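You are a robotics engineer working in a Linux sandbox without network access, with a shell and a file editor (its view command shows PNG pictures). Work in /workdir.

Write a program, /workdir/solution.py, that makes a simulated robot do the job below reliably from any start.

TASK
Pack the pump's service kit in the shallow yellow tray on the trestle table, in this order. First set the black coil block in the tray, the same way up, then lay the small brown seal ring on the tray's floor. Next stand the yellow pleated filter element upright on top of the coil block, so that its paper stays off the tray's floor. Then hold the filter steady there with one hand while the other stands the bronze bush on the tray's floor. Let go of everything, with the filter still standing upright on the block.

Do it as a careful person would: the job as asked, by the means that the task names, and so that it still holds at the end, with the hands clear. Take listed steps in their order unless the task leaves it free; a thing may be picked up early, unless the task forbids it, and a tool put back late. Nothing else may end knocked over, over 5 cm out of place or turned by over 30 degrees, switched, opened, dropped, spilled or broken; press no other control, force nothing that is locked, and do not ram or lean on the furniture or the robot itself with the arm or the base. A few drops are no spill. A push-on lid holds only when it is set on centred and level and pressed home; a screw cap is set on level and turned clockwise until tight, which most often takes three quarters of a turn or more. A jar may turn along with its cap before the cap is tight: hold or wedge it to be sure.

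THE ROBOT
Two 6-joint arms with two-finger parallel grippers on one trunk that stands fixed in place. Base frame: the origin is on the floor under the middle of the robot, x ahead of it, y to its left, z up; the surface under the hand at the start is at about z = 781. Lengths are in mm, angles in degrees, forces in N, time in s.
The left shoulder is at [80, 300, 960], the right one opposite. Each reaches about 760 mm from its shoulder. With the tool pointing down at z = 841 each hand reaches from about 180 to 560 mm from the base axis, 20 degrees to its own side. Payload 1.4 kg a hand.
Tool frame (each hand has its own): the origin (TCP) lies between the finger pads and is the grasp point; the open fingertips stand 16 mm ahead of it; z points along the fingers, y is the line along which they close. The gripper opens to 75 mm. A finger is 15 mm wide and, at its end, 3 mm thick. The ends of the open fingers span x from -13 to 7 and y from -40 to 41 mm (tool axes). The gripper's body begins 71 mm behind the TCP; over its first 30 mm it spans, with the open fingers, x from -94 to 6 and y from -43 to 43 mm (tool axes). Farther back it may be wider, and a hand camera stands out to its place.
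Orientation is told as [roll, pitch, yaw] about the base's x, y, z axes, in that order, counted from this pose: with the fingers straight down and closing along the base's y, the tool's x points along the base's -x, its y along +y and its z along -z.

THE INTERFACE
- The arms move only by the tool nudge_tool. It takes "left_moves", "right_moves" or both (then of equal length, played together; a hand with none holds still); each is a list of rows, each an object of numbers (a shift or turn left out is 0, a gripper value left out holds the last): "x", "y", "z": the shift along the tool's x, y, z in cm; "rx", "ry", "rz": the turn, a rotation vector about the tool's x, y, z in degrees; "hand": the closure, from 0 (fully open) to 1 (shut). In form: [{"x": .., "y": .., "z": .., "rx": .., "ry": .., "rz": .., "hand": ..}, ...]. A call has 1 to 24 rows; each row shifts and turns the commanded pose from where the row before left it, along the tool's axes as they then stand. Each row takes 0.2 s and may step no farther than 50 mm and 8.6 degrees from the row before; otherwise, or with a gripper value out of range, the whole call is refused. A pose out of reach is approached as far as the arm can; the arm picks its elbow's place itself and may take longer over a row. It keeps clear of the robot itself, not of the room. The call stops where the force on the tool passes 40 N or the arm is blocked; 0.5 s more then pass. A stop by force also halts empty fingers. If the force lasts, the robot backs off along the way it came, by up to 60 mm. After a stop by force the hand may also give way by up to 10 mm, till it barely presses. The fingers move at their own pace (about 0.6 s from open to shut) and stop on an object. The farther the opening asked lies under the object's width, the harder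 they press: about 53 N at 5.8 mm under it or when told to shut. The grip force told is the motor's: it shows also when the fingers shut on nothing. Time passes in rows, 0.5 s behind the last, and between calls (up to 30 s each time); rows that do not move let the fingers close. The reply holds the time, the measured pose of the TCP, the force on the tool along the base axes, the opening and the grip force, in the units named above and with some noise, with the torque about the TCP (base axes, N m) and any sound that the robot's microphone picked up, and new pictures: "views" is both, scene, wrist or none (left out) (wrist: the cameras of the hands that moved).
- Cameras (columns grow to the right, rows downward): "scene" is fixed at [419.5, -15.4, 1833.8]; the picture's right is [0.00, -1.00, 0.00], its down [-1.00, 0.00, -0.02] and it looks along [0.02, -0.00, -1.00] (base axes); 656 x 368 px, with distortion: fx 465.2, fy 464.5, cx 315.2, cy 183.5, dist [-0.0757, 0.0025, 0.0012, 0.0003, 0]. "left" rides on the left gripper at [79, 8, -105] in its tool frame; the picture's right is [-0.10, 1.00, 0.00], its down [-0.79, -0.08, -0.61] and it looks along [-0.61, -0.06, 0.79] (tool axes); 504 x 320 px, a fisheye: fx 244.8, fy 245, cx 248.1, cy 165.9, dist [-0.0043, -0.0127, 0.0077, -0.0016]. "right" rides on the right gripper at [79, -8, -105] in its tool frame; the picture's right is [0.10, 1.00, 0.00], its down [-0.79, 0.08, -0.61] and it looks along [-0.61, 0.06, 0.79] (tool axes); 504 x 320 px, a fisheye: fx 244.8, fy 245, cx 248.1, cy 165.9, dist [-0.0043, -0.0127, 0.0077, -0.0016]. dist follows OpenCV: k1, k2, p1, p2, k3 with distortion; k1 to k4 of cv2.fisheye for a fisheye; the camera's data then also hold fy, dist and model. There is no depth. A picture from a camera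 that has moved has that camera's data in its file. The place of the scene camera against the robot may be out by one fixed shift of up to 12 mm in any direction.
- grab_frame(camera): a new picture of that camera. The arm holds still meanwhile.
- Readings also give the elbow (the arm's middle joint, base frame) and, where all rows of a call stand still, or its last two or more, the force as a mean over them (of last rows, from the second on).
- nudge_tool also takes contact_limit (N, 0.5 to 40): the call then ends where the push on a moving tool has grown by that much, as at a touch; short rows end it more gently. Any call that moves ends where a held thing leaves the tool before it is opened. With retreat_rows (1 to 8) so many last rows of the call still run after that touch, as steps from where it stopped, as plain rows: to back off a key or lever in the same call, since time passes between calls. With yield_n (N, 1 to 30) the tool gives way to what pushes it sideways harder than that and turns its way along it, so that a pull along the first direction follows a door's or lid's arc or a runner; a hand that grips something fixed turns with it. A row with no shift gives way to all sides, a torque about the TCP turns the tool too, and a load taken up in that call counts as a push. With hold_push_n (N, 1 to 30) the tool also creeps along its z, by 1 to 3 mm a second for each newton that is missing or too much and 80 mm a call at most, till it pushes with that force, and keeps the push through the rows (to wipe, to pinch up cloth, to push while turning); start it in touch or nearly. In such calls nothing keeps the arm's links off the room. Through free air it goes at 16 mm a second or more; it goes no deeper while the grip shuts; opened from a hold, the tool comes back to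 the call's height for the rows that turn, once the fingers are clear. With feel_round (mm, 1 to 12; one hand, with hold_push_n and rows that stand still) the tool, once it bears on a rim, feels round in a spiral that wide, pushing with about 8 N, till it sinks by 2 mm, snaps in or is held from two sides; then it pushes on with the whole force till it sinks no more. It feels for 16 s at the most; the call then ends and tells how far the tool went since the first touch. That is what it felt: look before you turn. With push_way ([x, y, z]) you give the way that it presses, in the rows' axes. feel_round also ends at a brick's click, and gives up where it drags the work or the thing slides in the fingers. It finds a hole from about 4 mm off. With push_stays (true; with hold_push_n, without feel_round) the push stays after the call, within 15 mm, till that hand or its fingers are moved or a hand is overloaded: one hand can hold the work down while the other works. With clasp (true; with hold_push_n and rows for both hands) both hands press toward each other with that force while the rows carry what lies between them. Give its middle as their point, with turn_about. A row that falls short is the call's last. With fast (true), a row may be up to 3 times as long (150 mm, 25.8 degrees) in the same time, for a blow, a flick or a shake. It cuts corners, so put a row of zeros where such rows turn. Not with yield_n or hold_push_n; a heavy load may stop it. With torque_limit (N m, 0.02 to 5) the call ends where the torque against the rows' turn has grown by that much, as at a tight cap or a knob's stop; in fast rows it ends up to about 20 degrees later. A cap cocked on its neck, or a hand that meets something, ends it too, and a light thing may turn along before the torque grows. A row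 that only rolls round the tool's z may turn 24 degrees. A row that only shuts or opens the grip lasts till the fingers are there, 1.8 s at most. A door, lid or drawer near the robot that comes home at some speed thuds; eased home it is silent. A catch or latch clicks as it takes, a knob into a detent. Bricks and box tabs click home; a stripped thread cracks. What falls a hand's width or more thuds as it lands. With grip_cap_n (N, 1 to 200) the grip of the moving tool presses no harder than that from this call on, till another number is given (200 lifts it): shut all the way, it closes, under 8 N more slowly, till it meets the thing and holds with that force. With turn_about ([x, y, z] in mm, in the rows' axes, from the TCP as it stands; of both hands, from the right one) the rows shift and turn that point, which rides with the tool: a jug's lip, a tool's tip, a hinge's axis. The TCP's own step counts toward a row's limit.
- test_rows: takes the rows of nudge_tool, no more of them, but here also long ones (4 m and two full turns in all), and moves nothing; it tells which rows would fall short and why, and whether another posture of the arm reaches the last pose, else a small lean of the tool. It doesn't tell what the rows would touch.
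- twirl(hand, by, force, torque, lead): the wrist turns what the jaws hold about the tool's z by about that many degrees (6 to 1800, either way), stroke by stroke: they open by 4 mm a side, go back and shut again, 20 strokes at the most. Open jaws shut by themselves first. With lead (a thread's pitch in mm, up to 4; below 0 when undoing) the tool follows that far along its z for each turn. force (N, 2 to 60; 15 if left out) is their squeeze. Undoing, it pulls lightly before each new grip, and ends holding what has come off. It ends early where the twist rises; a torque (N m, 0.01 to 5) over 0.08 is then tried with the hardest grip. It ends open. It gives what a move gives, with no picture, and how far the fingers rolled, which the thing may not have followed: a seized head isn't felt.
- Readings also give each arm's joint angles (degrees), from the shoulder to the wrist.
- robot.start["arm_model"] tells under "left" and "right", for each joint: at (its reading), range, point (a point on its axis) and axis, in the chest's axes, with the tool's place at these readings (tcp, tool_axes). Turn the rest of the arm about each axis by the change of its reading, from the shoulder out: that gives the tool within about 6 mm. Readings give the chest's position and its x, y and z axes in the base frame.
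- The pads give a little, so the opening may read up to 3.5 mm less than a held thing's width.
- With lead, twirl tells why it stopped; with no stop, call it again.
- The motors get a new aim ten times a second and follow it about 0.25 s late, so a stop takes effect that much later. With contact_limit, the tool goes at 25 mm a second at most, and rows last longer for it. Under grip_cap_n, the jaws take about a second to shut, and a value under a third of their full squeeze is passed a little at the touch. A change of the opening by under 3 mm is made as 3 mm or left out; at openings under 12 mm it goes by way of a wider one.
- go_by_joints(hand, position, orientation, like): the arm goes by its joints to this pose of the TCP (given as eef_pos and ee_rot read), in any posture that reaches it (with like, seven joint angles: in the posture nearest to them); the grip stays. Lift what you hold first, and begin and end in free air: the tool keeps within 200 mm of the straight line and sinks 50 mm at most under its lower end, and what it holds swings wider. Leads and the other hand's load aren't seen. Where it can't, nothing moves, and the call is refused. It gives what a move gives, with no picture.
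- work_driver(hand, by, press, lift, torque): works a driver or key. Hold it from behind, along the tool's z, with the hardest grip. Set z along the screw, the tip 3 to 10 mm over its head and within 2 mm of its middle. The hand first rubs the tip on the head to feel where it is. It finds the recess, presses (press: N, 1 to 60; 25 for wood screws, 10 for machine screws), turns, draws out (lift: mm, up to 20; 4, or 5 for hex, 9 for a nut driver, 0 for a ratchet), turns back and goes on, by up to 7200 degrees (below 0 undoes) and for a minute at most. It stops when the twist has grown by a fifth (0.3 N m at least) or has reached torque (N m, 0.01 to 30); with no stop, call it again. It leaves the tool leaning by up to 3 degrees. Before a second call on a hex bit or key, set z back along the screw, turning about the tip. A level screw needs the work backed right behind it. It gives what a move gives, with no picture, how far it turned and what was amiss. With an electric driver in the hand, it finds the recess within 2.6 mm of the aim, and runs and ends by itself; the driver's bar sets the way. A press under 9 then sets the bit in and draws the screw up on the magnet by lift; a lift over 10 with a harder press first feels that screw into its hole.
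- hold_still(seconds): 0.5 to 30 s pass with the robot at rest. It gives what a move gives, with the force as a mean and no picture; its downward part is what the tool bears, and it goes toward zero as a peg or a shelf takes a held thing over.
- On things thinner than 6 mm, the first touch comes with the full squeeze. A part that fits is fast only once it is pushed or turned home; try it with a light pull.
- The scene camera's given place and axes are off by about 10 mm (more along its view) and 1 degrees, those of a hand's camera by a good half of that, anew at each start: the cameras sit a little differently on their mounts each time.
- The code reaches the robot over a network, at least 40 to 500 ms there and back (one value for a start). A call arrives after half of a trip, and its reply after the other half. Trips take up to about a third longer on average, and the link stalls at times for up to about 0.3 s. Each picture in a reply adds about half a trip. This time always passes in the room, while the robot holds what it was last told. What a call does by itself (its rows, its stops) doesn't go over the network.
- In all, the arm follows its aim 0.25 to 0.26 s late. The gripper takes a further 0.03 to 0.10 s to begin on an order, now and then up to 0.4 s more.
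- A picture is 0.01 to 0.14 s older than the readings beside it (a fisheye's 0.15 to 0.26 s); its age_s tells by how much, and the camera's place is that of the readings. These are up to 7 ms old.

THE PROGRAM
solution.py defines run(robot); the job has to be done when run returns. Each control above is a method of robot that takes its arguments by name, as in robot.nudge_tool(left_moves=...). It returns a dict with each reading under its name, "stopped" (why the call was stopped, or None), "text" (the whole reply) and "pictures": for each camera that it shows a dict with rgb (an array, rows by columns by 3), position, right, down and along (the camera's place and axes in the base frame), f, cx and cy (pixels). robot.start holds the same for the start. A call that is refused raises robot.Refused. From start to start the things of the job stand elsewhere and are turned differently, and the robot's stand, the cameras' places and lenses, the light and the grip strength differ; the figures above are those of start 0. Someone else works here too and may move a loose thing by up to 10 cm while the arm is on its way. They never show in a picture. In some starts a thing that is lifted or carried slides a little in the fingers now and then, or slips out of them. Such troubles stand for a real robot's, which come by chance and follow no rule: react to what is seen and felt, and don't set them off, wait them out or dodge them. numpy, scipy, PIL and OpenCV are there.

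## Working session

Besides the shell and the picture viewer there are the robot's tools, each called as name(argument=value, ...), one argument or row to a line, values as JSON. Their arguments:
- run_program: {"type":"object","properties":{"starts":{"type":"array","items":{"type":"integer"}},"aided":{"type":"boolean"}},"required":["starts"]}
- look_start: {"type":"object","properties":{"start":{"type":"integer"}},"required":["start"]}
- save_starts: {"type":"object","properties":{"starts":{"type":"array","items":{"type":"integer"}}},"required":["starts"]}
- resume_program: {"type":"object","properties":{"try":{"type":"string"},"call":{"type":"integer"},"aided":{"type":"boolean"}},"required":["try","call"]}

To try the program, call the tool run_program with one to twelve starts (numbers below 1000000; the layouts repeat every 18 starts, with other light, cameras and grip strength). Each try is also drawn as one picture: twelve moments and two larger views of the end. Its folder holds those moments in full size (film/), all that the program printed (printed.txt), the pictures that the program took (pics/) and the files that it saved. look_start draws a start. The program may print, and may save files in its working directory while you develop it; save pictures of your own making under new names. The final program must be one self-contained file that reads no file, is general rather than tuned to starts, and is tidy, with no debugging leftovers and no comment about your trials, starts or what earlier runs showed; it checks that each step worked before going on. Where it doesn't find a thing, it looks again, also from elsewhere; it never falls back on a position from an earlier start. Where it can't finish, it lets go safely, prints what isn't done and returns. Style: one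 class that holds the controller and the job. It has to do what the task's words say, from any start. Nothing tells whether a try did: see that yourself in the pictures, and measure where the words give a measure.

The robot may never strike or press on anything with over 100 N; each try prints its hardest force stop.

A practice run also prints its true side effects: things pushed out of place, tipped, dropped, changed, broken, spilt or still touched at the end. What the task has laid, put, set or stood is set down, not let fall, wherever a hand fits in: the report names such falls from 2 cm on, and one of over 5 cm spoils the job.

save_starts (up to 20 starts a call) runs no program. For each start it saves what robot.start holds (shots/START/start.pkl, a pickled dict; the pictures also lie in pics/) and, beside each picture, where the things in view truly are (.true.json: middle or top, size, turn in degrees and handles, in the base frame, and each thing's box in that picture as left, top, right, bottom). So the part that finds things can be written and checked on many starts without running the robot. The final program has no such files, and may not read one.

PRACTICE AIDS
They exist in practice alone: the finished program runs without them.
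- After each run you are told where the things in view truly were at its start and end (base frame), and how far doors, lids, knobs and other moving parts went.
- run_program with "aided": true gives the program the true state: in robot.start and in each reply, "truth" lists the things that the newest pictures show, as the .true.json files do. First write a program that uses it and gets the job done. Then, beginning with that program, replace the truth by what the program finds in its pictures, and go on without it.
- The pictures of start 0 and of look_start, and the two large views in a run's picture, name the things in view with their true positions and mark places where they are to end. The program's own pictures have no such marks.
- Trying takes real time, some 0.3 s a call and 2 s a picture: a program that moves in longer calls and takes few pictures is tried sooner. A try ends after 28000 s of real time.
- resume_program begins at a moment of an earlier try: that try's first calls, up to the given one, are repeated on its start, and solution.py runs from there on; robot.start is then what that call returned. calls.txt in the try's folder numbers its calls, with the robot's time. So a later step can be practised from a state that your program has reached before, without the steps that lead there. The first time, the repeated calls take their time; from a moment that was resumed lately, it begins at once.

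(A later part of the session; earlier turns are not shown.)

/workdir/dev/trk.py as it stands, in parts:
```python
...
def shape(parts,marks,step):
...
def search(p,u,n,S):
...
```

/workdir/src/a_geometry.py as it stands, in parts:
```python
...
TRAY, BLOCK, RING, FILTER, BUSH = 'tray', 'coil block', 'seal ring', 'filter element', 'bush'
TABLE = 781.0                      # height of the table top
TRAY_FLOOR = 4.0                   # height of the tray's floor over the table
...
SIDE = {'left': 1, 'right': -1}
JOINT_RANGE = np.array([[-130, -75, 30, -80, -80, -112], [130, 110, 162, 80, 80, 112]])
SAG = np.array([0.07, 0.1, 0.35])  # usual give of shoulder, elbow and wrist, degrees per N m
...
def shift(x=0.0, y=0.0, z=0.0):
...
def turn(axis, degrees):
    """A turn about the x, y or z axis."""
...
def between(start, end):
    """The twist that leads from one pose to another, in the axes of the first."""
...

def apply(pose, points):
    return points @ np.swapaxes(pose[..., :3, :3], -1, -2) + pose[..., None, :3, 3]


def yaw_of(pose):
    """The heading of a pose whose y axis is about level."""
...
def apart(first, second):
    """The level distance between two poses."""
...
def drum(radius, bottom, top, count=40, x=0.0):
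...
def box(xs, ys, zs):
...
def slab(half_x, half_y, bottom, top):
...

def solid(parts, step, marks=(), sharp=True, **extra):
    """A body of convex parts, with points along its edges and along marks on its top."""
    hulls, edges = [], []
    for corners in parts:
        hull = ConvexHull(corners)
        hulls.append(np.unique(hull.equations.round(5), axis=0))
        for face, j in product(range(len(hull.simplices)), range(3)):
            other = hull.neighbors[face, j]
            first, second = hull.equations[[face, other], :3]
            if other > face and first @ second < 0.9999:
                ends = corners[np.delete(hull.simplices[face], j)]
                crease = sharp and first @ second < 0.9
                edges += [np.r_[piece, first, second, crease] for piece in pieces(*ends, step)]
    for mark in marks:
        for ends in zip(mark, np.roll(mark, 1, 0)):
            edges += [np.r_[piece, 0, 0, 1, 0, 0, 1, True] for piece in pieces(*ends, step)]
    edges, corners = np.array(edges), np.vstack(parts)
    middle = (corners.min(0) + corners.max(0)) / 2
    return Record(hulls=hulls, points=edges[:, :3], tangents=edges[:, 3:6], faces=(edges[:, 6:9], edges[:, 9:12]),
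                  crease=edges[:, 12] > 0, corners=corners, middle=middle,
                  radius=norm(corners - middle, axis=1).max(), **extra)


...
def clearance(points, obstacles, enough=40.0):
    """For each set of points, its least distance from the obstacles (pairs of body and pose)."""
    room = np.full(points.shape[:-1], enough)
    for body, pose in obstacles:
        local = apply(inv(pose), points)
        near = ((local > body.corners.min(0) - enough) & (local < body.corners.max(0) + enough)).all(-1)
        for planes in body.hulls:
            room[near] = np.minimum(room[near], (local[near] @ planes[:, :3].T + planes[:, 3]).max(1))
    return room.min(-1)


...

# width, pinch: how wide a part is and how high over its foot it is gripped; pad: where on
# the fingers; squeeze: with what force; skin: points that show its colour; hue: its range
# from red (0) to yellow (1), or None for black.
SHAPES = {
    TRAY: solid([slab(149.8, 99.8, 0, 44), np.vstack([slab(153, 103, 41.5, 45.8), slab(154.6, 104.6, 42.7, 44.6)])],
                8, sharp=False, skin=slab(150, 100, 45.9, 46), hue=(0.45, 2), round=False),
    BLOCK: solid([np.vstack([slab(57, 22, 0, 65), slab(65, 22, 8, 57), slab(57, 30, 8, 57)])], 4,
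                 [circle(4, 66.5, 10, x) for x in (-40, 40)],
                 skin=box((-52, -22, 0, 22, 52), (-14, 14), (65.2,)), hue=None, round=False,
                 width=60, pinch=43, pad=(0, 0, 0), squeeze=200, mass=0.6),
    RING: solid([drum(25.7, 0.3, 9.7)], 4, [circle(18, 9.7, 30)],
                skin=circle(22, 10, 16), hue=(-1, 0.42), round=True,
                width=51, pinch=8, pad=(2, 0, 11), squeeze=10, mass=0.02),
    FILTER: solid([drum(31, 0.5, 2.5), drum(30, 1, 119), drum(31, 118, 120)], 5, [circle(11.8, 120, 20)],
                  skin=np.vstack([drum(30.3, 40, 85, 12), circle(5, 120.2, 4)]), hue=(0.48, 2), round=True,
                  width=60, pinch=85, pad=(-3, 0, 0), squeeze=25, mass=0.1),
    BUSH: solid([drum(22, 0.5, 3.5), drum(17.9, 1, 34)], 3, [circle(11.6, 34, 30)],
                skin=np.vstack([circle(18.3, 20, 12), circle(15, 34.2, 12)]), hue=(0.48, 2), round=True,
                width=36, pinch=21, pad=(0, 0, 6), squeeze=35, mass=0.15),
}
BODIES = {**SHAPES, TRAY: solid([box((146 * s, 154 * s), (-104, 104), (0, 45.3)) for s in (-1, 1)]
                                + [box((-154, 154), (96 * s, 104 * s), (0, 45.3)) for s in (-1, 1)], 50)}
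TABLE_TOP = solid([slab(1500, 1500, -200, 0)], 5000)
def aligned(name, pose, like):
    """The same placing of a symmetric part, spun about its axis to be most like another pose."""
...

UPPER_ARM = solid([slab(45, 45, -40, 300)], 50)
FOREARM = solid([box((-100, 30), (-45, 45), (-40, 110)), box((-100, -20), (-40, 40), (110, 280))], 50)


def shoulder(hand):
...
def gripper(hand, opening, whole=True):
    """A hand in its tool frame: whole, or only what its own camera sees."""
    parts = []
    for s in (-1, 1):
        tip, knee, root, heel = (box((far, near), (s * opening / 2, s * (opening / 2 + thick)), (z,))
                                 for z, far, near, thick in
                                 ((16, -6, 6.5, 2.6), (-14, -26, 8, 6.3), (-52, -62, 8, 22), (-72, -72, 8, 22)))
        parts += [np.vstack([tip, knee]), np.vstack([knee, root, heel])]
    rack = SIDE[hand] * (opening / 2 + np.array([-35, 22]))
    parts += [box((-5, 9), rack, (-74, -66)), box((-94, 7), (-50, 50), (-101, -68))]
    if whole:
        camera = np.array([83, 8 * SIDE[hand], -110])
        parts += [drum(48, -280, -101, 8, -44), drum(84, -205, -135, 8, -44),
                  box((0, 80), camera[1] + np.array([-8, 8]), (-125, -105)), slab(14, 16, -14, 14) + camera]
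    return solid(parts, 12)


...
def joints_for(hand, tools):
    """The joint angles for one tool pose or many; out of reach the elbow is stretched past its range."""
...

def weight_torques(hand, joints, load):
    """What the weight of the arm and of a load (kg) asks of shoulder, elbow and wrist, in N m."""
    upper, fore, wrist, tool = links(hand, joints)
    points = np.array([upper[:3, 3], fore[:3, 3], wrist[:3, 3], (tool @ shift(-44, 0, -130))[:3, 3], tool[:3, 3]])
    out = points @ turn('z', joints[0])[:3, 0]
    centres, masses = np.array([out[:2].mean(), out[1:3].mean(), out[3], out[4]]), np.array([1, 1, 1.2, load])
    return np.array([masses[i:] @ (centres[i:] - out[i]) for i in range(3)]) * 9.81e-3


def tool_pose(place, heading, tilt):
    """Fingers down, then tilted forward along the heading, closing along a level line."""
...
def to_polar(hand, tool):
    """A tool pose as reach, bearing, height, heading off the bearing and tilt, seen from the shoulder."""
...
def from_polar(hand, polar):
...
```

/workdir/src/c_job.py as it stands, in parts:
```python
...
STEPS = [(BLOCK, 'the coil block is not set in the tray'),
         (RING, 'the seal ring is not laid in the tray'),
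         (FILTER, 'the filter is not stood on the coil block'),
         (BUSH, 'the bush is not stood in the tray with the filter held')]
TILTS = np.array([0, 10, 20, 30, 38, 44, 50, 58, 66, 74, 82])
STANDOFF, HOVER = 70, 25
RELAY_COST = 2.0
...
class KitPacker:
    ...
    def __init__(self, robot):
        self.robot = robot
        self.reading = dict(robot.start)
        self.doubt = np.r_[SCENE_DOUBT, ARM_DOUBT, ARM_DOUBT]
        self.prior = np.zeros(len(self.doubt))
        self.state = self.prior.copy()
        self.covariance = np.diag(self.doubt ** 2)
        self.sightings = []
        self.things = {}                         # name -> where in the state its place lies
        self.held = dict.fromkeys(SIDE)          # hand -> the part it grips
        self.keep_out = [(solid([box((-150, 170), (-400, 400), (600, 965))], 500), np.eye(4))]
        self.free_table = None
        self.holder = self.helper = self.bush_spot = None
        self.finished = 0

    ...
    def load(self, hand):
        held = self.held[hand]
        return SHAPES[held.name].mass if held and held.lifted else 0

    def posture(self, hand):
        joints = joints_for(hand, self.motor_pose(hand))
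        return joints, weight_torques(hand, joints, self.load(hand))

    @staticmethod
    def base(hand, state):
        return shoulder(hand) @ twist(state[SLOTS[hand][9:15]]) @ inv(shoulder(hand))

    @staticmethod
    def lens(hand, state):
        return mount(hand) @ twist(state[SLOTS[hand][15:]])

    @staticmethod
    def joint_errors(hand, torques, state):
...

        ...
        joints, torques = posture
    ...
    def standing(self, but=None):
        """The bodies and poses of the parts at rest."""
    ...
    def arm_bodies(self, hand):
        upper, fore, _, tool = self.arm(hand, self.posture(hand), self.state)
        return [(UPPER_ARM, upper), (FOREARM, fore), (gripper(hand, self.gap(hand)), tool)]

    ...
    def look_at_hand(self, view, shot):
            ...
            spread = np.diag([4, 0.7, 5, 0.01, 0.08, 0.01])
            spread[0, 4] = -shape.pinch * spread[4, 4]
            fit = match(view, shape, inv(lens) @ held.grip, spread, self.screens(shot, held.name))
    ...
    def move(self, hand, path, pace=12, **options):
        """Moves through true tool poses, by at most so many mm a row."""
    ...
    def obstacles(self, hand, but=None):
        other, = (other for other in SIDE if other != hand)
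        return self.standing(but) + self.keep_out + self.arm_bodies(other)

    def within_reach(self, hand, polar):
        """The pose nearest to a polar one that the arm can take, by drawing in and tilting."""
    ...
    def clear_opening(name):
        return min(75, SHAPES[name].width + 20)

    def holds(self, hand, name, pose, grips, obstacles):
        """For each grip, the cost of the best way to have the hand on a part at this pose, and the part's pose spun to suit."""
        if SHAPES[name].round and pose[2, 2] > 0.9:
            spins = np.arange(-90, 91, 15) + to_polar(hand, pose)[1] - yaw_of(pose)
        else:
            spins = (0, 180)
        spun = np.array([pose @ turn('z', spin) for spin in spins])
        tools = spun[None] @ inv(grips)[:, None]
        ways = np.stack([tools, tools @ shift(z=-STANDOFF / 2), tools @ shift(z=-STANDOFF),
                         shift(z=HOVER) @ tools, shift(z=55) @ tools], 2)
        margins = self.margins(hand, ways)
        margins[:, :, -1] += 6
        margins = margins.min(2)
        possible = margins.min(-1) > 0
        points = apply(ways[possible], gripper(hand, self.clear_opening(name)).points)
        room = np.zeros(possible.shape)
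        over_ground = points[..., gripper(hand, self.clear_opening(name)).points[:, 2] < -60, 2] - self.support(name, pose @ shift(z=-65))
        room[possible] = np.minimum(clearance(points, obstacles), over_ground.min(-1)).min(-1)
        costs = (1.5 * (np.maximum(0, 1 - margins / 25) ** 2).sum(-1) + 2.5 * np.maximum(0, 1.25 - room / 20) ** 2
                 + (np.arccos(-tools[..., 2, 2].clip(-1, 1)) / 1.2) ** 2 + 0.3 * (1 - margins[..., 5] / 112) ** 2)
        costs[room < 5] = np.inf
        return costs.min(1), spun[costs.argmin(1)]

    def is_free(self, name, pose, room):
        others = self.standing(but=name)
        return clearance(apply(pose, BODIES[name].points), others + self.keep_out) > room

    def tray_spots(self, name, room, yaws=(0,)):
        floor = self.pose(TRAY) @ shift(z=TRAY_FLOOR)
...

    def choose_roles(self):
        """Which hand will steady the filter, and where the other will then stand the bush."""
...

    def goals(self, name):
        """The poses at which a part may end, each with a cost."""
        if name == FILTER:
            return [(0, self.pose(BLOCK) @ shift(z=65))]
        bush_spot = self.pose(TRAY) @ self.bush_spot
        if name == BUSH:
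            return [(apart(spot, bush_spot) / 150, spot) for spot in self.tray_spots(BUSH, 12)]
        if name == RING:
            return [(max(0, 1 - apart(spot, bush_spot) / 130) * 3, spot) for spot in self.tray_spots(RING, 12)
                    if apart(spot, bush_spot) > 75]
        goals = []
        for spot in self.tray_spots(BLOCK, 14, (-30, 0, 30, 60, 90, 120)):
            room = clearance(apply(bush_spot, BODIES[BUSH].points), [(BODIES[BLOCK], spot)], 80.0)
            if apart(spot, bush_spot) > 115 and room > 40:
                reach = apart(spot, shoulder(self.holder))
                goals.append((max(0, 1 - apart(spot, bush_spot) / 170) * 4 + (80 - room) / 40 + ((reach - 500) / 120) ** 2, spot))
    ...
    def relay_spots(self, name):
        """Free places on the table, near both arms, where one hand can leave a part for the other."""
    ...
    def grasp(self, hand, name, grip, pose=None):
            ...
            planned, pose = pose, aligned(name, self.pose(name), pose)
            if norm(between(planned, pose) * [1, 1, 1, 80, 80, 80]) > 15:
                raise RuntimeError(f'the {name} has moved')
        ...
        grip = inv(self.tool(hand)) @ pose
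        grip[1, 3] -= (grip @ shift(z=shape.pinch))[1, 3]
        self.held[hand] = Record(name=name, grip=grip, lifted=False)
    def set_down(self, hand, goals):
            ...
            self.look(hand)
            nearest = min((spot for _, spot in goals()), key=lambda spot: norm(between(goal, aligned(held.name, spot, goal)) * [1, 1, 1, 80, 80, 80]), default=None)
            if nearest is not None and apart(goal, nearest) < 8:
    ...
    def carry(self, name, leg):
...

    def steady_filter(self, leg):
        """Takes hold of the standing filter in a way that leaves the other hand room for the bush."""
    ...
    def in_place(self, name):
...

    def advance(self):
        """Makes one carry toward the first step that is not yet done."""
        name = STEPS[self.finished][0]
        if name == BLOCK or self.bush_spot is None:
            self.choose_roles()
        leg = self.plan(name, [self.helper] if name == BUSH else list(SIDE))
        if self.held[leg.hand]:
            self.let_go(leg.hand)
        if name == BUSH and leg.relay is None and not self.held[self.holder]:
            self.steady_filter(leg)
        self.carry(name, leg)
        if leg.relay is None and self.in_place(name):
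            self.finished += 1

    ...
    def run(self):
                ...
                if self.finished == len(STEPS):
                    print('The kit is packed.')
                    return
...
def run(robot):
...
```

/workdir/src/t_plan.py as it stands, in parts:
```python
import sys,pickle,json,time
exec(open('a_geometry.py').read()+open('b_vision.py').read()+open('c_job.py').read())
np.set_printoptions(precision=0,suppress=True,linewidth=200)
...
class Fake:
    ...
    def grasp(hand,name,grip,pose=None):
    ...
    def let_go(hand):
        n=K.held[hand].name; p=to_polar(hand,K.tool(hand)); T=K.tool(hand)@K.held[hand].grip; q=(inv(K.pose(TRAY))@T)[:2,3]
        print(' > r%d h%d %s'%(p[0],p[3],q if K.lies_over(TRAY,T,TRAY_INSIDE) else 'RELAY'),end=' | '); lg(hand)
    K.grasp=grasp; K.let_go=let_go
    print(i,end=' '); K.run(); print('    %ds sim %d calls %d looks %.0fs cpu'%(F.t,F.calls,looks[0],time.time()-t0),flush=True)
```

View /workdir/dev/a.png

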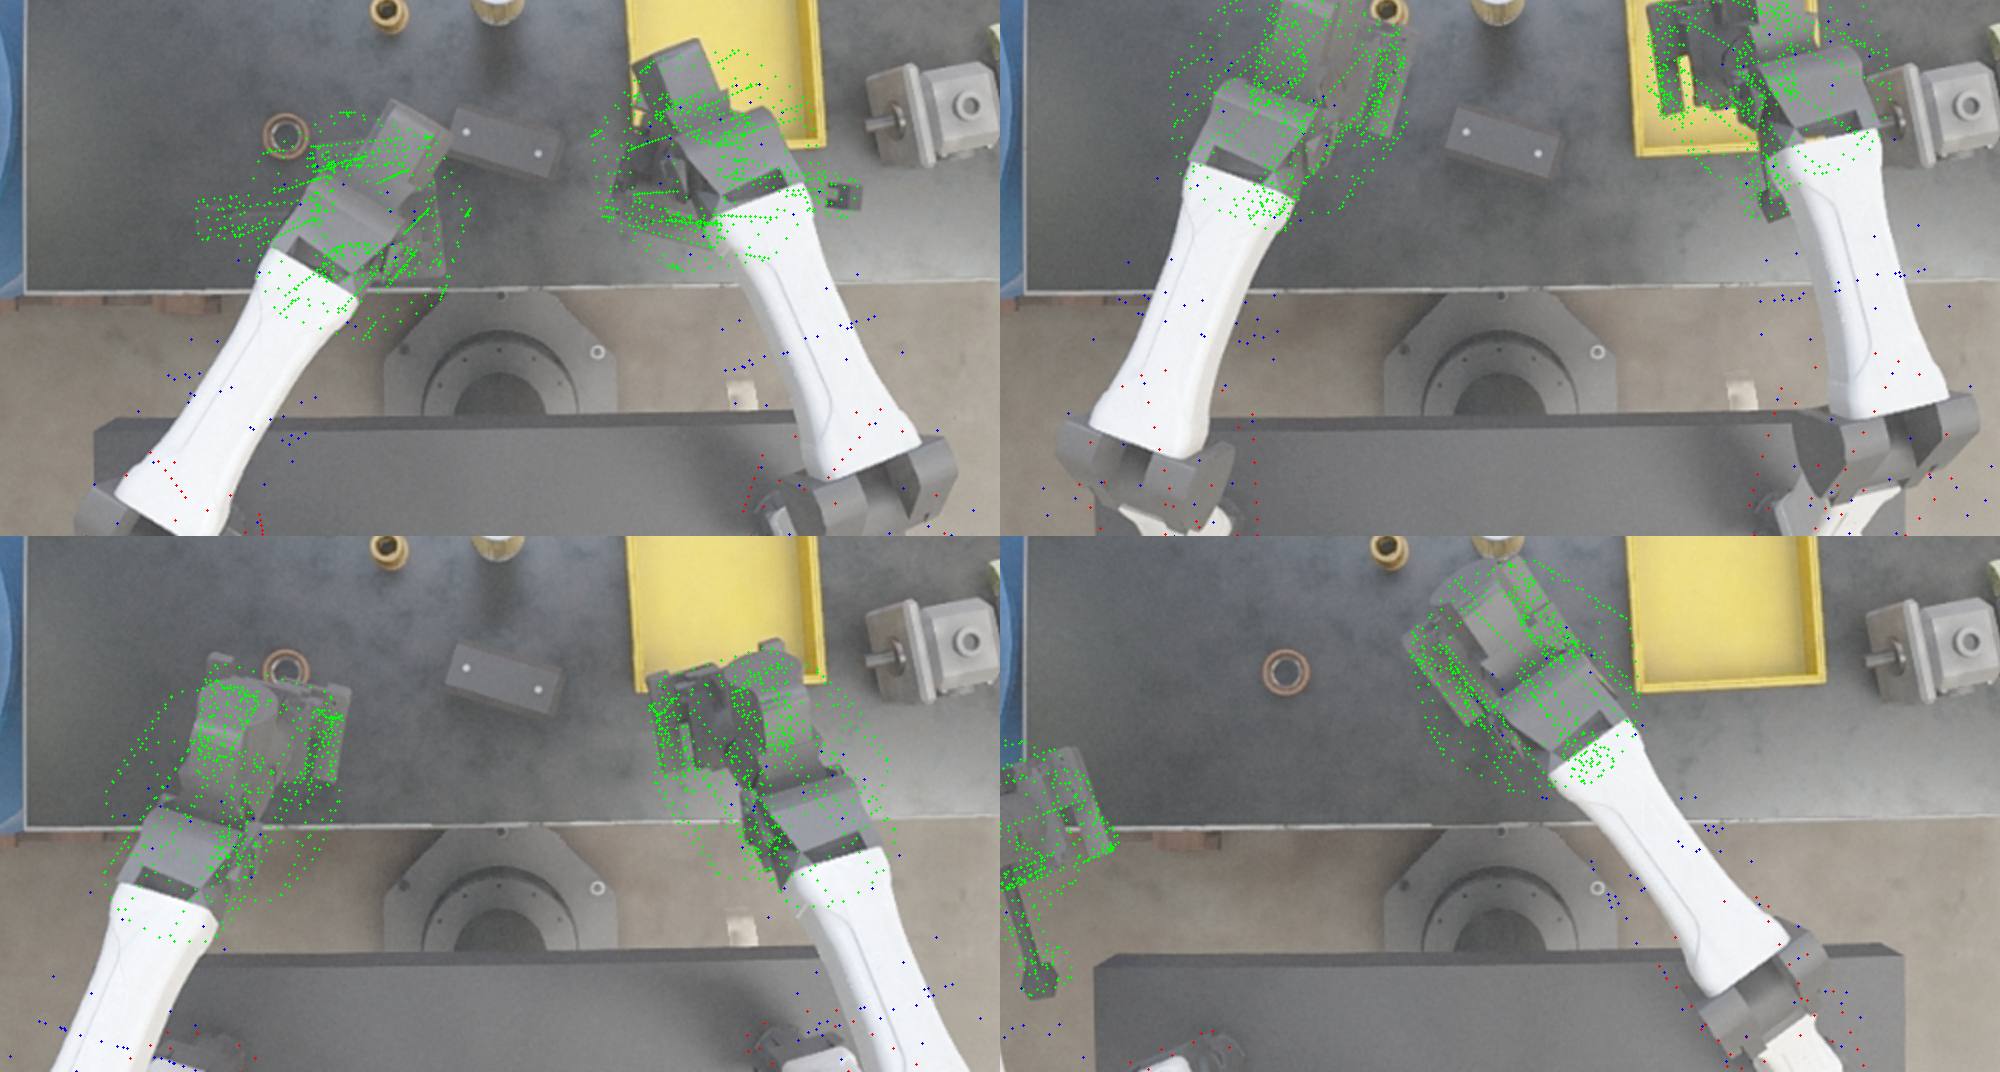

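```bash
cd /workdir/src; cat > ed.py <<'E'
def sub(path, *pairs):
    s=open(path).read()
    for a,b in zip(pairs[::2],pairs[1::2]):
        assert s.count(a)==1,(s.count(a),a)
        s=s.replace(a,b)
    open(path,'w').write(s)
def method(path,name,text):
    import re
    s=open(path).read()
    m=re.search(r'^( *)(@\w+.*\n *)?def '+name+r'\(',s,re.M); assert m,name
    ind=m.group(1)
    body=s.index('def '+name+'(',m.start())
    e=re.search(r'\n\n+(?= {0,%d}\S)'%len(ind),s[body:]); end=body+e.start()
    new=text.strip('\n')
    s=s[:m.start()]+new+s[end:] if new else s[:m.start()]+s[body+e.end():]
    open(path,'w').write(s)
E
python - <<'E'
from ed import *
A='a_geometry.py';C='c_job.py'
sub(A,"width=60, pinch=43, pad=(0, 0, 0),","width=60, pinches=[(43, 0)],",
"width=51, pinch=8, pad=(2, 0, 11),","width=51, pinches=[(8, 11)],",
"width=60, pinch=85, pad=(-3, 0, 0),","width=60, pinches=[(85, 0), (102, 5)],",
"width=36, pinch=21, pad=(0, 0, 6),","width=36, pinches=[(21, 6), (27, 10)],",
"""# width, pinch: how wide a part is and how high over its foot it is gripped; pad: where on
# the fingers; squeeze: with what force;""","""# pinches: how high over its foot a part is gripped and how far ahead of the TCP, the usual way and
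# for the longest reach; squeeze: with what force;""",
"""UPPER_ARM = solid([slab(45, 45, -40, 300)], 50)
FOREARM = solid([box((-100, 30), (-45, 45), (-40, 110)), box((-100, -20), (-40, 40), (110, 280))], 50)
""","""UPPER_ARM = solid([slab(45, 50, -40, 300)], 50, berth=12)
FOREARM = solid([box((-95, 30), (-50, 50), (-40, 70)), box((-95, -25), (-36, 36), (70, 280))], 50, berth=12)
WRIST = solid([box((-98, 32), (-32, 32), (-34, 34)), box((-62, 35), (-36, 36), (-110, -20))], 30, berth=12)
""",
"""    parts += [box((-5, 9), rack, (-74, -66)), box((-94, 7), (-50, 50), (-101, -68))]""",
"""    parts += [box((-5, 9), rack, (-74, -66)), box((-94, 7), (-50, 50), (-101, -68))]""",
"""        parts += [drum(48, -280, -101, 8, -44), drum(84, -205, -135, 8, -44),
""","""        parts += [drum(42, -170, -101, 8, -44), box((-100, -80), -rack, (-78, -62)),
""","return solid(parts, 12)","return solid(parts, 16, berth=12)",
"def solid(parts, step, marks=(), sharp=True, **extra):","def solid(parts, step, marks=(), sharp=True, berth=0, **extra):",
"corners=corners, middle=middle,","corners=corners, middle=middle, berth=berth,",
"""        near = ((local > body.corners.min(0) - enough) & (local < body.corners.max(0) + enough)).all(-1)
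        for planes in body.hulls:
            room[near] = np.minimum(room[near], (local[near] @ planes[:, :3].T + planes[:, 3]).max(1))
""","""        near = (np.abs(local - body.middle) < np.ptp(body.corners, axis=0) / 2 + enough + body.berth).all(-1)
        local = local[near]
        gaps = [(local @ planes[:, :3].T + planes[:, 3]).max(1) for planes in body.hulls]
        room[near] = np.minimum(room[near], np.min(gaps, 0) - body.berth)
""",
"def weight_torques(","""def wrist_poses(hand, tools):
    \"\"\"Where the wrist's housing is at these tool poses.\"\"\"
    joints = joints_for(hand, tools).reshape(-1, 6)
    poses = (tools @ shift(-44, 0, -166.2)).reshape(-1, 4, 4)
    poses[:, :3, :3] = Rotation.from_euler('ZY', np.c_[joints[:, 0], joints[:, 1:4].sum(1)], degrees=True).as_matrix()
    return poses.reshape(tools.shape)


def hand_points(hand, opening, tools):
    \"\"\"Points along the edges of hand and wrist at these tool poses.\"\"\"
    return np.concatenate([apply(tools, gripper(hand, opening).points), apply(wrist_poses(hand, tools), WRIST.points)], -2)


def hand_bodies(hand, opening, tool):
    return [(gripper(hand, opening), tool), (WRIST, wrist_poses(hand, tool))]


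def beside_arm(hand, working, pose):
    \"\"\"The level distance of a pose from the line between a shoulder and the place where that arm works.\"\"\"
    along, to_pose = ((p - shoulder(hand))[:2, 3] for p in (working, pose))
    return norm(to_pose - along * np.clip(to_pose @ along / (along @ along), 0, 1))


def weight_torques(""")
sub(C,"TILTS = np.array([0, 10, 20, 30, 38, 44, 50, 58, 66, 74, 82])","TILTS = 0, 10, 20, 30, 38, 44, 50, 55, 60, 67, 74, 82",
"self.holder = self.helper = self.bush_spot = None","self.efforts = {}",
"[(UPPER_ARM, upper), (FOREARM, fore), (gripper(hand, self.gap(hand)), tool)]","[(UPPER_ARM, upper), (FOREARM, fore)] + hand_bodies(hand, self.gap(hand), tool)",
"spread[0, 4] = -shape.pinch * spread[4, 4]","spread[0, 4] = -inv(held.grip)[2, 3] * spread[4, 4]",
"""        other, = (other for other in SIDE if other != hand)
        return self.standing(but) + self.keep_out + self.arm_bodies(other)""","""        return self.standing(but) + self.keep_out + self.arm_bodies(OTHER[hand])""",
"(grip @ shift(z=shape.pinch))","(grip @ shift(z=inv(grip)[2, 3]))","SHAPES[name].width + 20","SHAPES[name].width + 16")
sub(A,"JOINT_RANGE =","OTHER = {'left': 'right', 'right': 'left'}\nJOINT_RANGE =")
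method(C,'travel','''
    def room_along(self, hand, tools):
        """How clear the hand and what it carries are of everything else, at each of these poses."""
        points, held = hand_points(hand, self.gap(hand), tools), self.held[hand]
        if held:
            points = np.concatenate([points, apply(tools @ held.grip, BODIES[held.name].points)], 1)
        return clearance(points, self.obstacles(hand) + [(TABLE_TOP, shift(z=TABLE))])

    def route(self, hand, goal):
        """Legs that lead up, across and down to a pose, no farther round than it takes to pass everything well."""
        start, end = to_polar(hand, self.tool(hand)), to_polar(hand, goal)
        best, route = 6, None
        detours = product(np.arange(max(start[2], end[2]), 1120, 20), (0, 70, 140))
        for top, inward in sorted(detours, key=sum):
            first, last = (self.within_reach(hand, np.r_[p[:2], top, p[3:]]) for p in (start, end))
            middle = self.within_reach(hand, (first + last) / 2 - (inward, 0, 0, 0, 0))
            legs = [polar_line(hand, *ends) for ends in ((start, first), (first, middle), (middle, last), (last, end))]
            legs[1:3] = [np.vstack([legs[1], legs[2][1:]])]
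            if self.margins(hand, np.vstack(legs)[1:]).min() < -8:
                continue
            up, across, down = (self.room_along(hand, leg) for leg in legs)
            room = min(up.min() + max(0, 25 - up[0]), across.min(), down.min() + max(0, 25 - down[-1]))
            if room > best + 2:
                best, route = room, legs
            if best > 21:
                break
        if route is None:
            raise RuntimeError(f'the {hand} arm finds no clear way')
        route[-1][-1] = goal
        return route

    def travel(self, hand, goal):
        for leg in self.route(hand, goal):
            if len(leg) > 3 or distance(self.tool(hand), leg[-1]) > 6:
                stopped = self.move(hand, leg[1:], pace=35)
                if stopped:
                    raise RuntimeError(f'the {hand} arm was stopped: {stopped}')
''')
s=open(A).read().rstrip('\n')+'''


def polar_line(hand, start, end):
    """Tool poses in small steps between two polar ones."""
    whole = between(from_polar(hand, start), from_polar(hand, end))
    count = int(max(norm(whole[:3]) / 22, np.degrees(norm(whole[3:])) / 5, abs(end[3] - start[3]) / 5)) + 2
    return np.array([from_polar(hand, polar) for polar in np.linspace(start, end, count)])


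'''
open(A,'w').write(s)
sub(A,"def apply(",'''def distance(start, end):
    """How far apart two poses are, a degree counting as 1.5 mm."""
    return norm(between(start, end) * [1, 1, 1, 86, 86, 86])


def apply(''')
method(C,'grips','''
    @staticmethod
    def grips(name):
        """A part's pose in the tool, for each pinch and each tilt of the hand."""
        return np.array([shift(z=ahead) @ inv(tool_pose((0, 0, height), 0, tilt))
                         for (height, ahead), tilt in product(SHAPES[name].pinches, TILTS)])
''')
method(C,'holds','''
    def holds(self, hand, name, pose, grips, obstacles):
        """For each grip: the least cost of having the hand on a part at this pose, and the pose spun to suit."""
        spins = (0, 180)
        if SHAPES[name].round and pose[2, 2] > 0.9:
            spins = np.arange(-90, 91, 15) + to_polar(hand, pose)[1] - yaw_of(pose)
        spun = np.array([pose @ turn('z', spin) for spin in spins])
        tools = spun @ inv(grips)[:, None]
        ways = np.stack([tools, tools @ shift(z=-STANDOFF / 2), tools @ shift(z=-STANDOFF),
                         shift(z=HOVER) @ tools, shift(z=55) @ tools], 2)
        margins = self.margins(hand, ways)
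        margins[:, :, -1] += 6
        margins = margins.min(2)
        opening = self.clear_opening(name)
        behind_fingers = gripper(hand, opening).corners[gripper(hand, opening).corners[:, 2] < -60]
        room = apply(tools, behind_fingers)[..., 2].min(-1) - TABLE - TRAY_FLOOR / 2
        possible = (margins.min(-1) > 0) & (room > 3)
        if possible.any():
            room[possible] = np.minimum(room[possible], clearance(hand_points(hand, opening, ways[possible]), obstacles).min(-1))
        costs = (1.5 * (np.maximum(0, 1 - margins / 25) ** 2).sum(-1) + 2.5 * np.maximum(0, 1.25 - room / 20) ** 2
                 + (np.arccos(-tools[..., 2, 2].clip(-1, 1)) / 1.2) ** 2 + 0.3 * (1 - margins[..., 5] / 112) ** 2
                 + 0.3 * (np.arange(len(grips)) >= len(TILTS))[:, None])
        costs[~possible | (room < 3)] = np.inf
        return costs.min(1), spun[costs.argmin(1)]
''')
method(C,'tray_spots','''
    def effort(self, hand, name, spot):
        """The cost of having a hand on a part at a spot of the empty tray; the filter stands at the block's height."""
        key = hand, name, spot, self.things[TRAY].slots[0]
        if key not in self.efforts:
            pose = self.on_floor(spot) @ shift(z=65 * (name == FILTER))
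            obstacles = [(BODIES[TRAY], self.pose(TRAY))] + self.keep_out
            self.efforts[key] = self.holds(hand, name, pose, self.grips(name), obstacles)[0].min()
        return self.efforts[key]

    def on_floor(self, spot):
        return self.pose(TRAY) @ shift(*spot, TRAY_FLOOR)
''')
method(C,'choose_roles','''
    def outlook(self, block, rings):
        """The cost of the steps that follow the block's, with the block at this pose and the ring at one of these."""
        spots = {spot: self.on_floor(spot) for spot in SPOTS}
        under = min(SPOTS, key=lambda spot: apart(spots[spot], block))
        room = clearance(np.array([apply(pose, np.array([[0, 0, 20]])) for pose in spots.values()]), [(BODIES[BLOCK], block)], 90.0)
        spots = {spot: (pose, max(0, 90 - gap) / 30) for (spot, pose), gap in zip(spots.items(), room) if gap > 55}
        if rings is None:
            rings = [(pose, crowding + min(self.effort(hand, RING, spot) for hand in SIDE)) for spot, (pose, crowding) in spots.items()]
        best = np.inf
        for (spot, (pose, crowding)), holder in product(spots.items(), SIDE):
            gap = min(beside_arm(holder, block, pose), beside_arm(OTHER[holder], pose, block))
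            if gap > 90:
                cost = self.effort(holder, FILTER, under) + self.effort(OTHER[holder], BUSH, spot)
                cost += crowding + (max(0, 170 - gap) / 35) ** 2
                best = min([best] + [cost + extra for ring, extra in rings if apart(ring, pose) > 65])
        return best
''')
method(C,'goals','''
    def goals(self, name):
        """The poses at which a part may end, each with what it costs the later steps."""
        if name == FILTER:
            return [(0, self.pose(BLOCK) @ shift(z=65))]
        poses = [self.on_floor(spot) @ turn('z', yaw) for spot in SPOTS for yaw in (YAWS if name == BLOCK else [0])]
        poses = [pose for pose in poses if self.is_free(name, pose, 12)]
        if name == BLOCK:
            costs = [self.outlook(pose, None) for pose in poses]
        elif name == RING:
            costs = [self.outlook(self.pose(BLOCK), [(pose, 0)]) for pose in poses]
        else:
            costs = np.zeros(len(poses))
        return sorted(zip(np.minimum(costs, 50), poses), key=lambda goal: goal[0])[:35]
''')
sub(C,"STANDOFF, HOVER","SPOTS = list(product(range(-90, 91, 30), range(-40, 41, 20)))    # on the tray's floor\nYAWS = 0, 20, 45, 70, 90, 110, 135, 160\nSTANDOFF, HOVER",
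"norm(between(planned, pose) * [1, 1, 1, 80, 80, 80])","distance(planned, pose)",
"norm(between(goal, aligned(held.name, spot, goal)) * [1, 1, 1, 80, 80, 80])","distance(goal, aligned(held.name, spot, goal))")
method(C,'plan','''
    def steadying(self, hand, bush, grip):
        """The best hold on the standing filter while this hand sets the bush down so: cost, grip and pose."""
        tool = bush @ inv(grip)
        obstacles = self.standing(but=FILTER) + self.keep_out
        for pose in (tool, shift(z=60) @ tool, tool @ shift(z=-STANDOFF), shift(z=60) @ tool @ shift(z=-STANDOFF)):
            obstacles += hand_bodies(hand, self.clear_opening(BUSH), pose)
        grips = self.grips(FILTER)
        costs, poses = self.holds(OTHER[hand], FILTER, self.pose(FILTER), grips, obstacles)
        return Record(cost=costs.min(), grip=grips[costs.argmin()], pose=poses[costs.argmin()])

    def endings(self, hand, name):
        """For each grip, the best way for a hand to set a part down for good: cost, and how the filter is steadied."""
        grips, goals = self.grips(name), self.goals(name)
        if not goals:
            raise RuntimeError(f'the tray has no room for the {name}')
        steadied = name == BUSH and self.held[OTHER[hand]]
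        obstacles = self.obstacles(hand, but=name) if steadied else self.standing(but=name) + self.keep_out
        costs, poses = map(np.array, zip(*(self.holds(hand, name, goal, grips, obstacles) for _, goal in goals)))
        costs += np.array([cost for cost, _ in goals])[:, None]
        holds = [None] * len(goals)
        for i in np.flatnonzero(np.isfinite(costs.min(1))) if name == BUSH and not steadied else ():
            holds[i] = self.steadying(hand, poses[i, costs[i].argmin()], grips[costs[i].argmin()])
            costs[i] += holds[i].cost
        return costs.min(0), [holds[i] for i in costs.argmin(0)]

    def plan(self, name):
        """The next carry of a part: straight to a goal, or to a place from where it gets there better."""
        grips, obstacles = self.grips(name), self.standing(but=name) + self.keep_out
        picks = {hand: self.holds(hand, name, self.pose(name), grips, obstacles)[0] for hand in SIDE}
        ends = {hand: self.endings(hand, name) for hand in SIDE if not self.held[hand]}
        options = [(picks[hand] + costs, hand, None) for hand, (costs, _) in ends.items()]
        if min(costs.min() for costs, _, _ in options) > min(costs.min() for costs, _ in ends.values()) + RELAY_COST:
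            for spot in self.relay_spots(name):
                there = {hand: self.holds(hand, name, spot, grips, obstacles)[0] for hand in SIDE}
                onward = min((there[hand] + costs).min() for hand, (costs, _) in ends.items())
                options += [(picks[hand] + there[hand] + onward + RELAY_COST, hand, spot) for hand in SIDE]
        costs, hand, relay = min(options, key=lambda option: option[0].min())
        if np.isinf(costs.min()):
            raise RuntimeError(f'no hand can take the {name} to its place')
        steadying = None if relay is not None else ends[hand][1][costs.argmin()]
        return Record(hand=hand, grip=grips[costs.argmin()], relay=relay, steadying=steadying)
''')
method(C,'steady_filter','')
method(C,'advance','''
    def advance(self):
        """Makes one carry toward the first step that is not yet done."""
        name = STEPS[self.finished][0]
        leg = self.plan(name)
        if self.held[leg.hand]:
            self.let_go(leg.hand)
        if leg.steadying:
            self.grasp(OTHER[leg.hand], FILTER, leg.steadying.grip, leg.steadying.pose)
        self.carry(name, leg)
        if leg.relay is None and self.in_place(name):
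            self.finished += 1
''')
sub('t_plan.py',"print(i,end=' '); K.run()","""ch=K.clear_hands; n=[0]
    def clear():
        n[0]+=1
        if n[0]>1: raise StopIteration
        ch()
    K.clear_hands=clear
    print(i,end=' ')
    try: K.run()
    except StopIteration: pass
    pass""", "q=(inv(K.pose(TRAY))@T)[:2,3]","q=(inv(K.pose(TRAY))@T)[:2,3]*np.sign(K.pose(TRAY)[0,0])","print('    %ds sim %d calls %d looks %.0fs cpu'%(F.t,F.calls,looks[0],time.time()-t0),flush=True)","print('[%.0fs]'%(time.time()-t0),end=' ',flush=True)")
E
export OMP_NUM_THREADS=1; python t_plan.py $(seq 0 8) > /tmp/d1 2>&1 & python t_plan.py $(seq 9 17) > /tmp/d2 2>&1; wait; cat /tmp/d1 /tmp/d2 | sed 's/The kit is packed/OK/' | cut -c1-360 | head -50
```

```text
0 R:coil r499 h36 t30 > r553 h-7 [-0. 40.] | L:seal r421 h0 t10 > r483 h0 RELAY | R:seal r528 h0 t20 > r545 h15 [ -0. -40.] | R:filt r645 h0 t50 > r555 h0 [ 2. 40.] | Trying again: no hand can take the bush to its place.
Trying again: no hand can take the bush to its place.
[10s] 1 R:coil r541 h-61 t38 > r565 h19 [60. 20.] | R:seal r487 h0 t20 > r442 h0 [-60.  20.] | R:filt r648 h0 t50 > r568 h0 [63. 20.] | L:bush r573 h0 t30 > r493 h0 RELAY | L:filt r710 h-30 t82Trying again: the right hand cannot have the bush there.
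Trying again: the right hand cannot have the bush there.
[16s] 2 R:coil r444 h38 t20 > r422 h35 [60. 20.] | L:seal r455 h0 t38 > r602 h-15 [-60.  20.] | R:filt r576 h0 t38 > r424 h0 [62. 20.] | R:filt r424 h-59 t44L:bush r631 h0 t44Trying again: the left arm finds no clear way.
 > r424 h0 RELAY | L:bush r425 h0 t44Trying again: the left arm finds no clear way.
[17s] 3 L:coil r419 h-17 t38 > r569 h-39 [-90.   0.] | L:seal r549 h0 t30 > r438 h0 RELAY | R:seal r526 h0 t20 > r459 h-15 [ -0. -20.] | L:filt r559 h0 t44 > r572 h0 [-88.  -2.] | R:filt r386 h14 t38L:bush r698 h0 t55 > r654 h-15 [60. 20.] |  > r386 h14 [-88.  -2.] | OK.
[23s] 4 R:coil r534 h-21 t20 > r514 h29 [60. 20.] | L:seal r387 h0 t20 > r527 h0 [-60.  20.] | L:filt r624 h0 t50 > r603 h0 [62. 21.] | L:bush r623 h0 t44 > r439 h0 RELAY | L:filt r601 h-45 t67Trying again: the right hand cannot have the bush there.
Trying again: the right hand cannot have the bush there.
[25s] 5 R:coil r532 h32 t30 > r559 h26 [60. 20.] | R:seal r620 h0 t38 > r441 h-15 [-60.  20.] | L:filt r537 h0 t67 > r688 h0 [62. 21.] | R:filt r562 h-59 t60L:bush r426 h0 t38Trying again: the left hand cannot have the bush there.
 > r437 h0 RELAY | Trying again: no hand can take the bush to its place.
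[11s] 6 R:coil r496 h-34 t20 > r472 h34 [60. 20.] | L:seal r360 h0 t30 > r559 h0 [-60.  20.] | L:filt r716 h14 t67 > r627 h0 [62. 20.] | R:filt r474 h-59 t50L:bush r526 h0 t38Trying again: the left hand cannot have the bush there.
 > r437 h0 RELAY | Trying again: no hand can take the bush to its place.
[17s] 7 R:coil r490 h-36 t20 > r524 h27 [60. 20.] | L:seal r429 h0 t30 > r575 h-15 [-60.  20.] | R:filt r528 h0 t30 > r526 h0 [62. 21.] | R:filt r527 h-59 t55L:bush r658 h0 t50Trying again: the left hand cannot have the bush there.
 > r462 h0 RELAY | L:bush r462 h15 t55Trying again: the left arm finds no clear way.
[21s] 8 R:coil r514 h40 t20 > r507 h26 [60. 20.] | L:seal r383 h15 t38 > r597 h-30 [-60.  20.] | R:filt r719 h-30 t82 > r505 h-30 [62. 21.] | R:filt r510 h29 t30L:bush r658 h0 t50Trying again: the left arm finds no clear way.
 > r494 h0 RELAY | L:bush r496 h0 t38Trying again: the left arm finds no clear way.
[16s] 9 L:coil r507 h-15 t38 > r570 h-34 [-90.   0.] | R:seal r563 h0 t30 > r520 h-45 [ 90. -20.] | L:filt r701 h0 t67 > r572 h0 [-88.  -2.] | R:filt r358 h14 t44L:bush r588 h-45 t44 > r627 h-15 [30. 20.] |  > r358 h14 [-88.  -2.] | OK.
[24s] 10 R:coil r536 h-51 t30 > r496 h19 [60. 20.] | R:seal r484 h0 t20 > r387 h-30 [-60.  20.] | L:filt r653 h0 t50 > r596 h0 [62. 21.] | Trying again: no hand can take the bush to its place.
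Trying again: no hand can take the bush to its place.
[23s] 11 R:coil r560 h31 t38 > r608 h0 [60. 20.] | R:seal r588 h0 t30 > r493 h-15 [-60.  20.] | L:filt r593 h0 t67 > r697 h0 [63. 21.] | Trying again: no hand can take the bush to its place.
Trying again: no hand can take the bush to its place.
[12s] 12 R:coil r529 h-31 t20 > r476 h-3 [-60.  20.] | R:seal r651 h0 t44 > r592 h0 [90. 40.] | L:filt r683 h0 t60 > r603 h0 [-59.  21.] | L:bush r567 h0 t30 > r415 h0 RELAY | L:filt r604 h-14 t60Trying again: the right hand cannot have the bush there.
Trying again: the right hand cannot have the bush there.
[19s] 13 R:coil r499 h-46 t20 > r533 h6 [60. 20.] | L:seal r468 h0 t30 > r575 h0 [-60.  20.] | L:filt r676 h0 t60 > r658 h0 [62. 20.] | R:filt r535 h-59 t55L:bush r494 h0 t38Trying again: the left hand cannot have the bush there.
 > r449 h0 RELAY | Trying again: no hand can take the bush to its place.
[13s] 14 R:coil r474 h-72 t20 > r476 h27 [60. 20.] | L:seal r289 h-15 t20 > r534 h-30 [-60.  40.] | L:filt r634 h0 t55 > r630 h0 [62. 21.] | R:filt r476 h-45 t38L:bush r635 h-30 t44Trying again: the left arm finds no clear way.
 > r431 h0 RELAY | L:bush r432 h0 t44Trying again: the left arm finds no clear way.
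[24s] 15 R:coil r513 h-12 t20 > r447 h34 [60. 20.] | L:seal r452 h0 t30 > r584 h0 [-60.  20.] | R:filt r660 h-14 t55 > r449 h0 [62. 20.] | R:filt r450 h-59 t38L:bush r560 h0 t38Trying again: the left hand cannot have the bush there.
 > r495 h0 RELAY | Trying again: no hand can take the bush to its place.
[13s] 16 R:coil r490 h-12 t20 > r414 h20 [60. 20.] | L:seal r416 h15 t20 > r489 h15 [-60.  20.] | L:filt r461 h0 t38 > r563 h0 [62. 21.] | Trying again: no hand can take the bush to its place.
Trying again: no hand can take the bush to its place.
[22s] 17 R:coil r473 h85 t20 > r519 h32 [60. 20.] | R:seal r572 h0 t30 > r398 h-15 [-60.  20.] | R:filt r618 h0 t44 > r521 h0 [62. 20.] | R:filt r522 h29 t38L:bush r643 h0 t50 > r654 h15 [-90. -40.] |  > r522 h29 [62. 21.] | OK.
[12s] 
```

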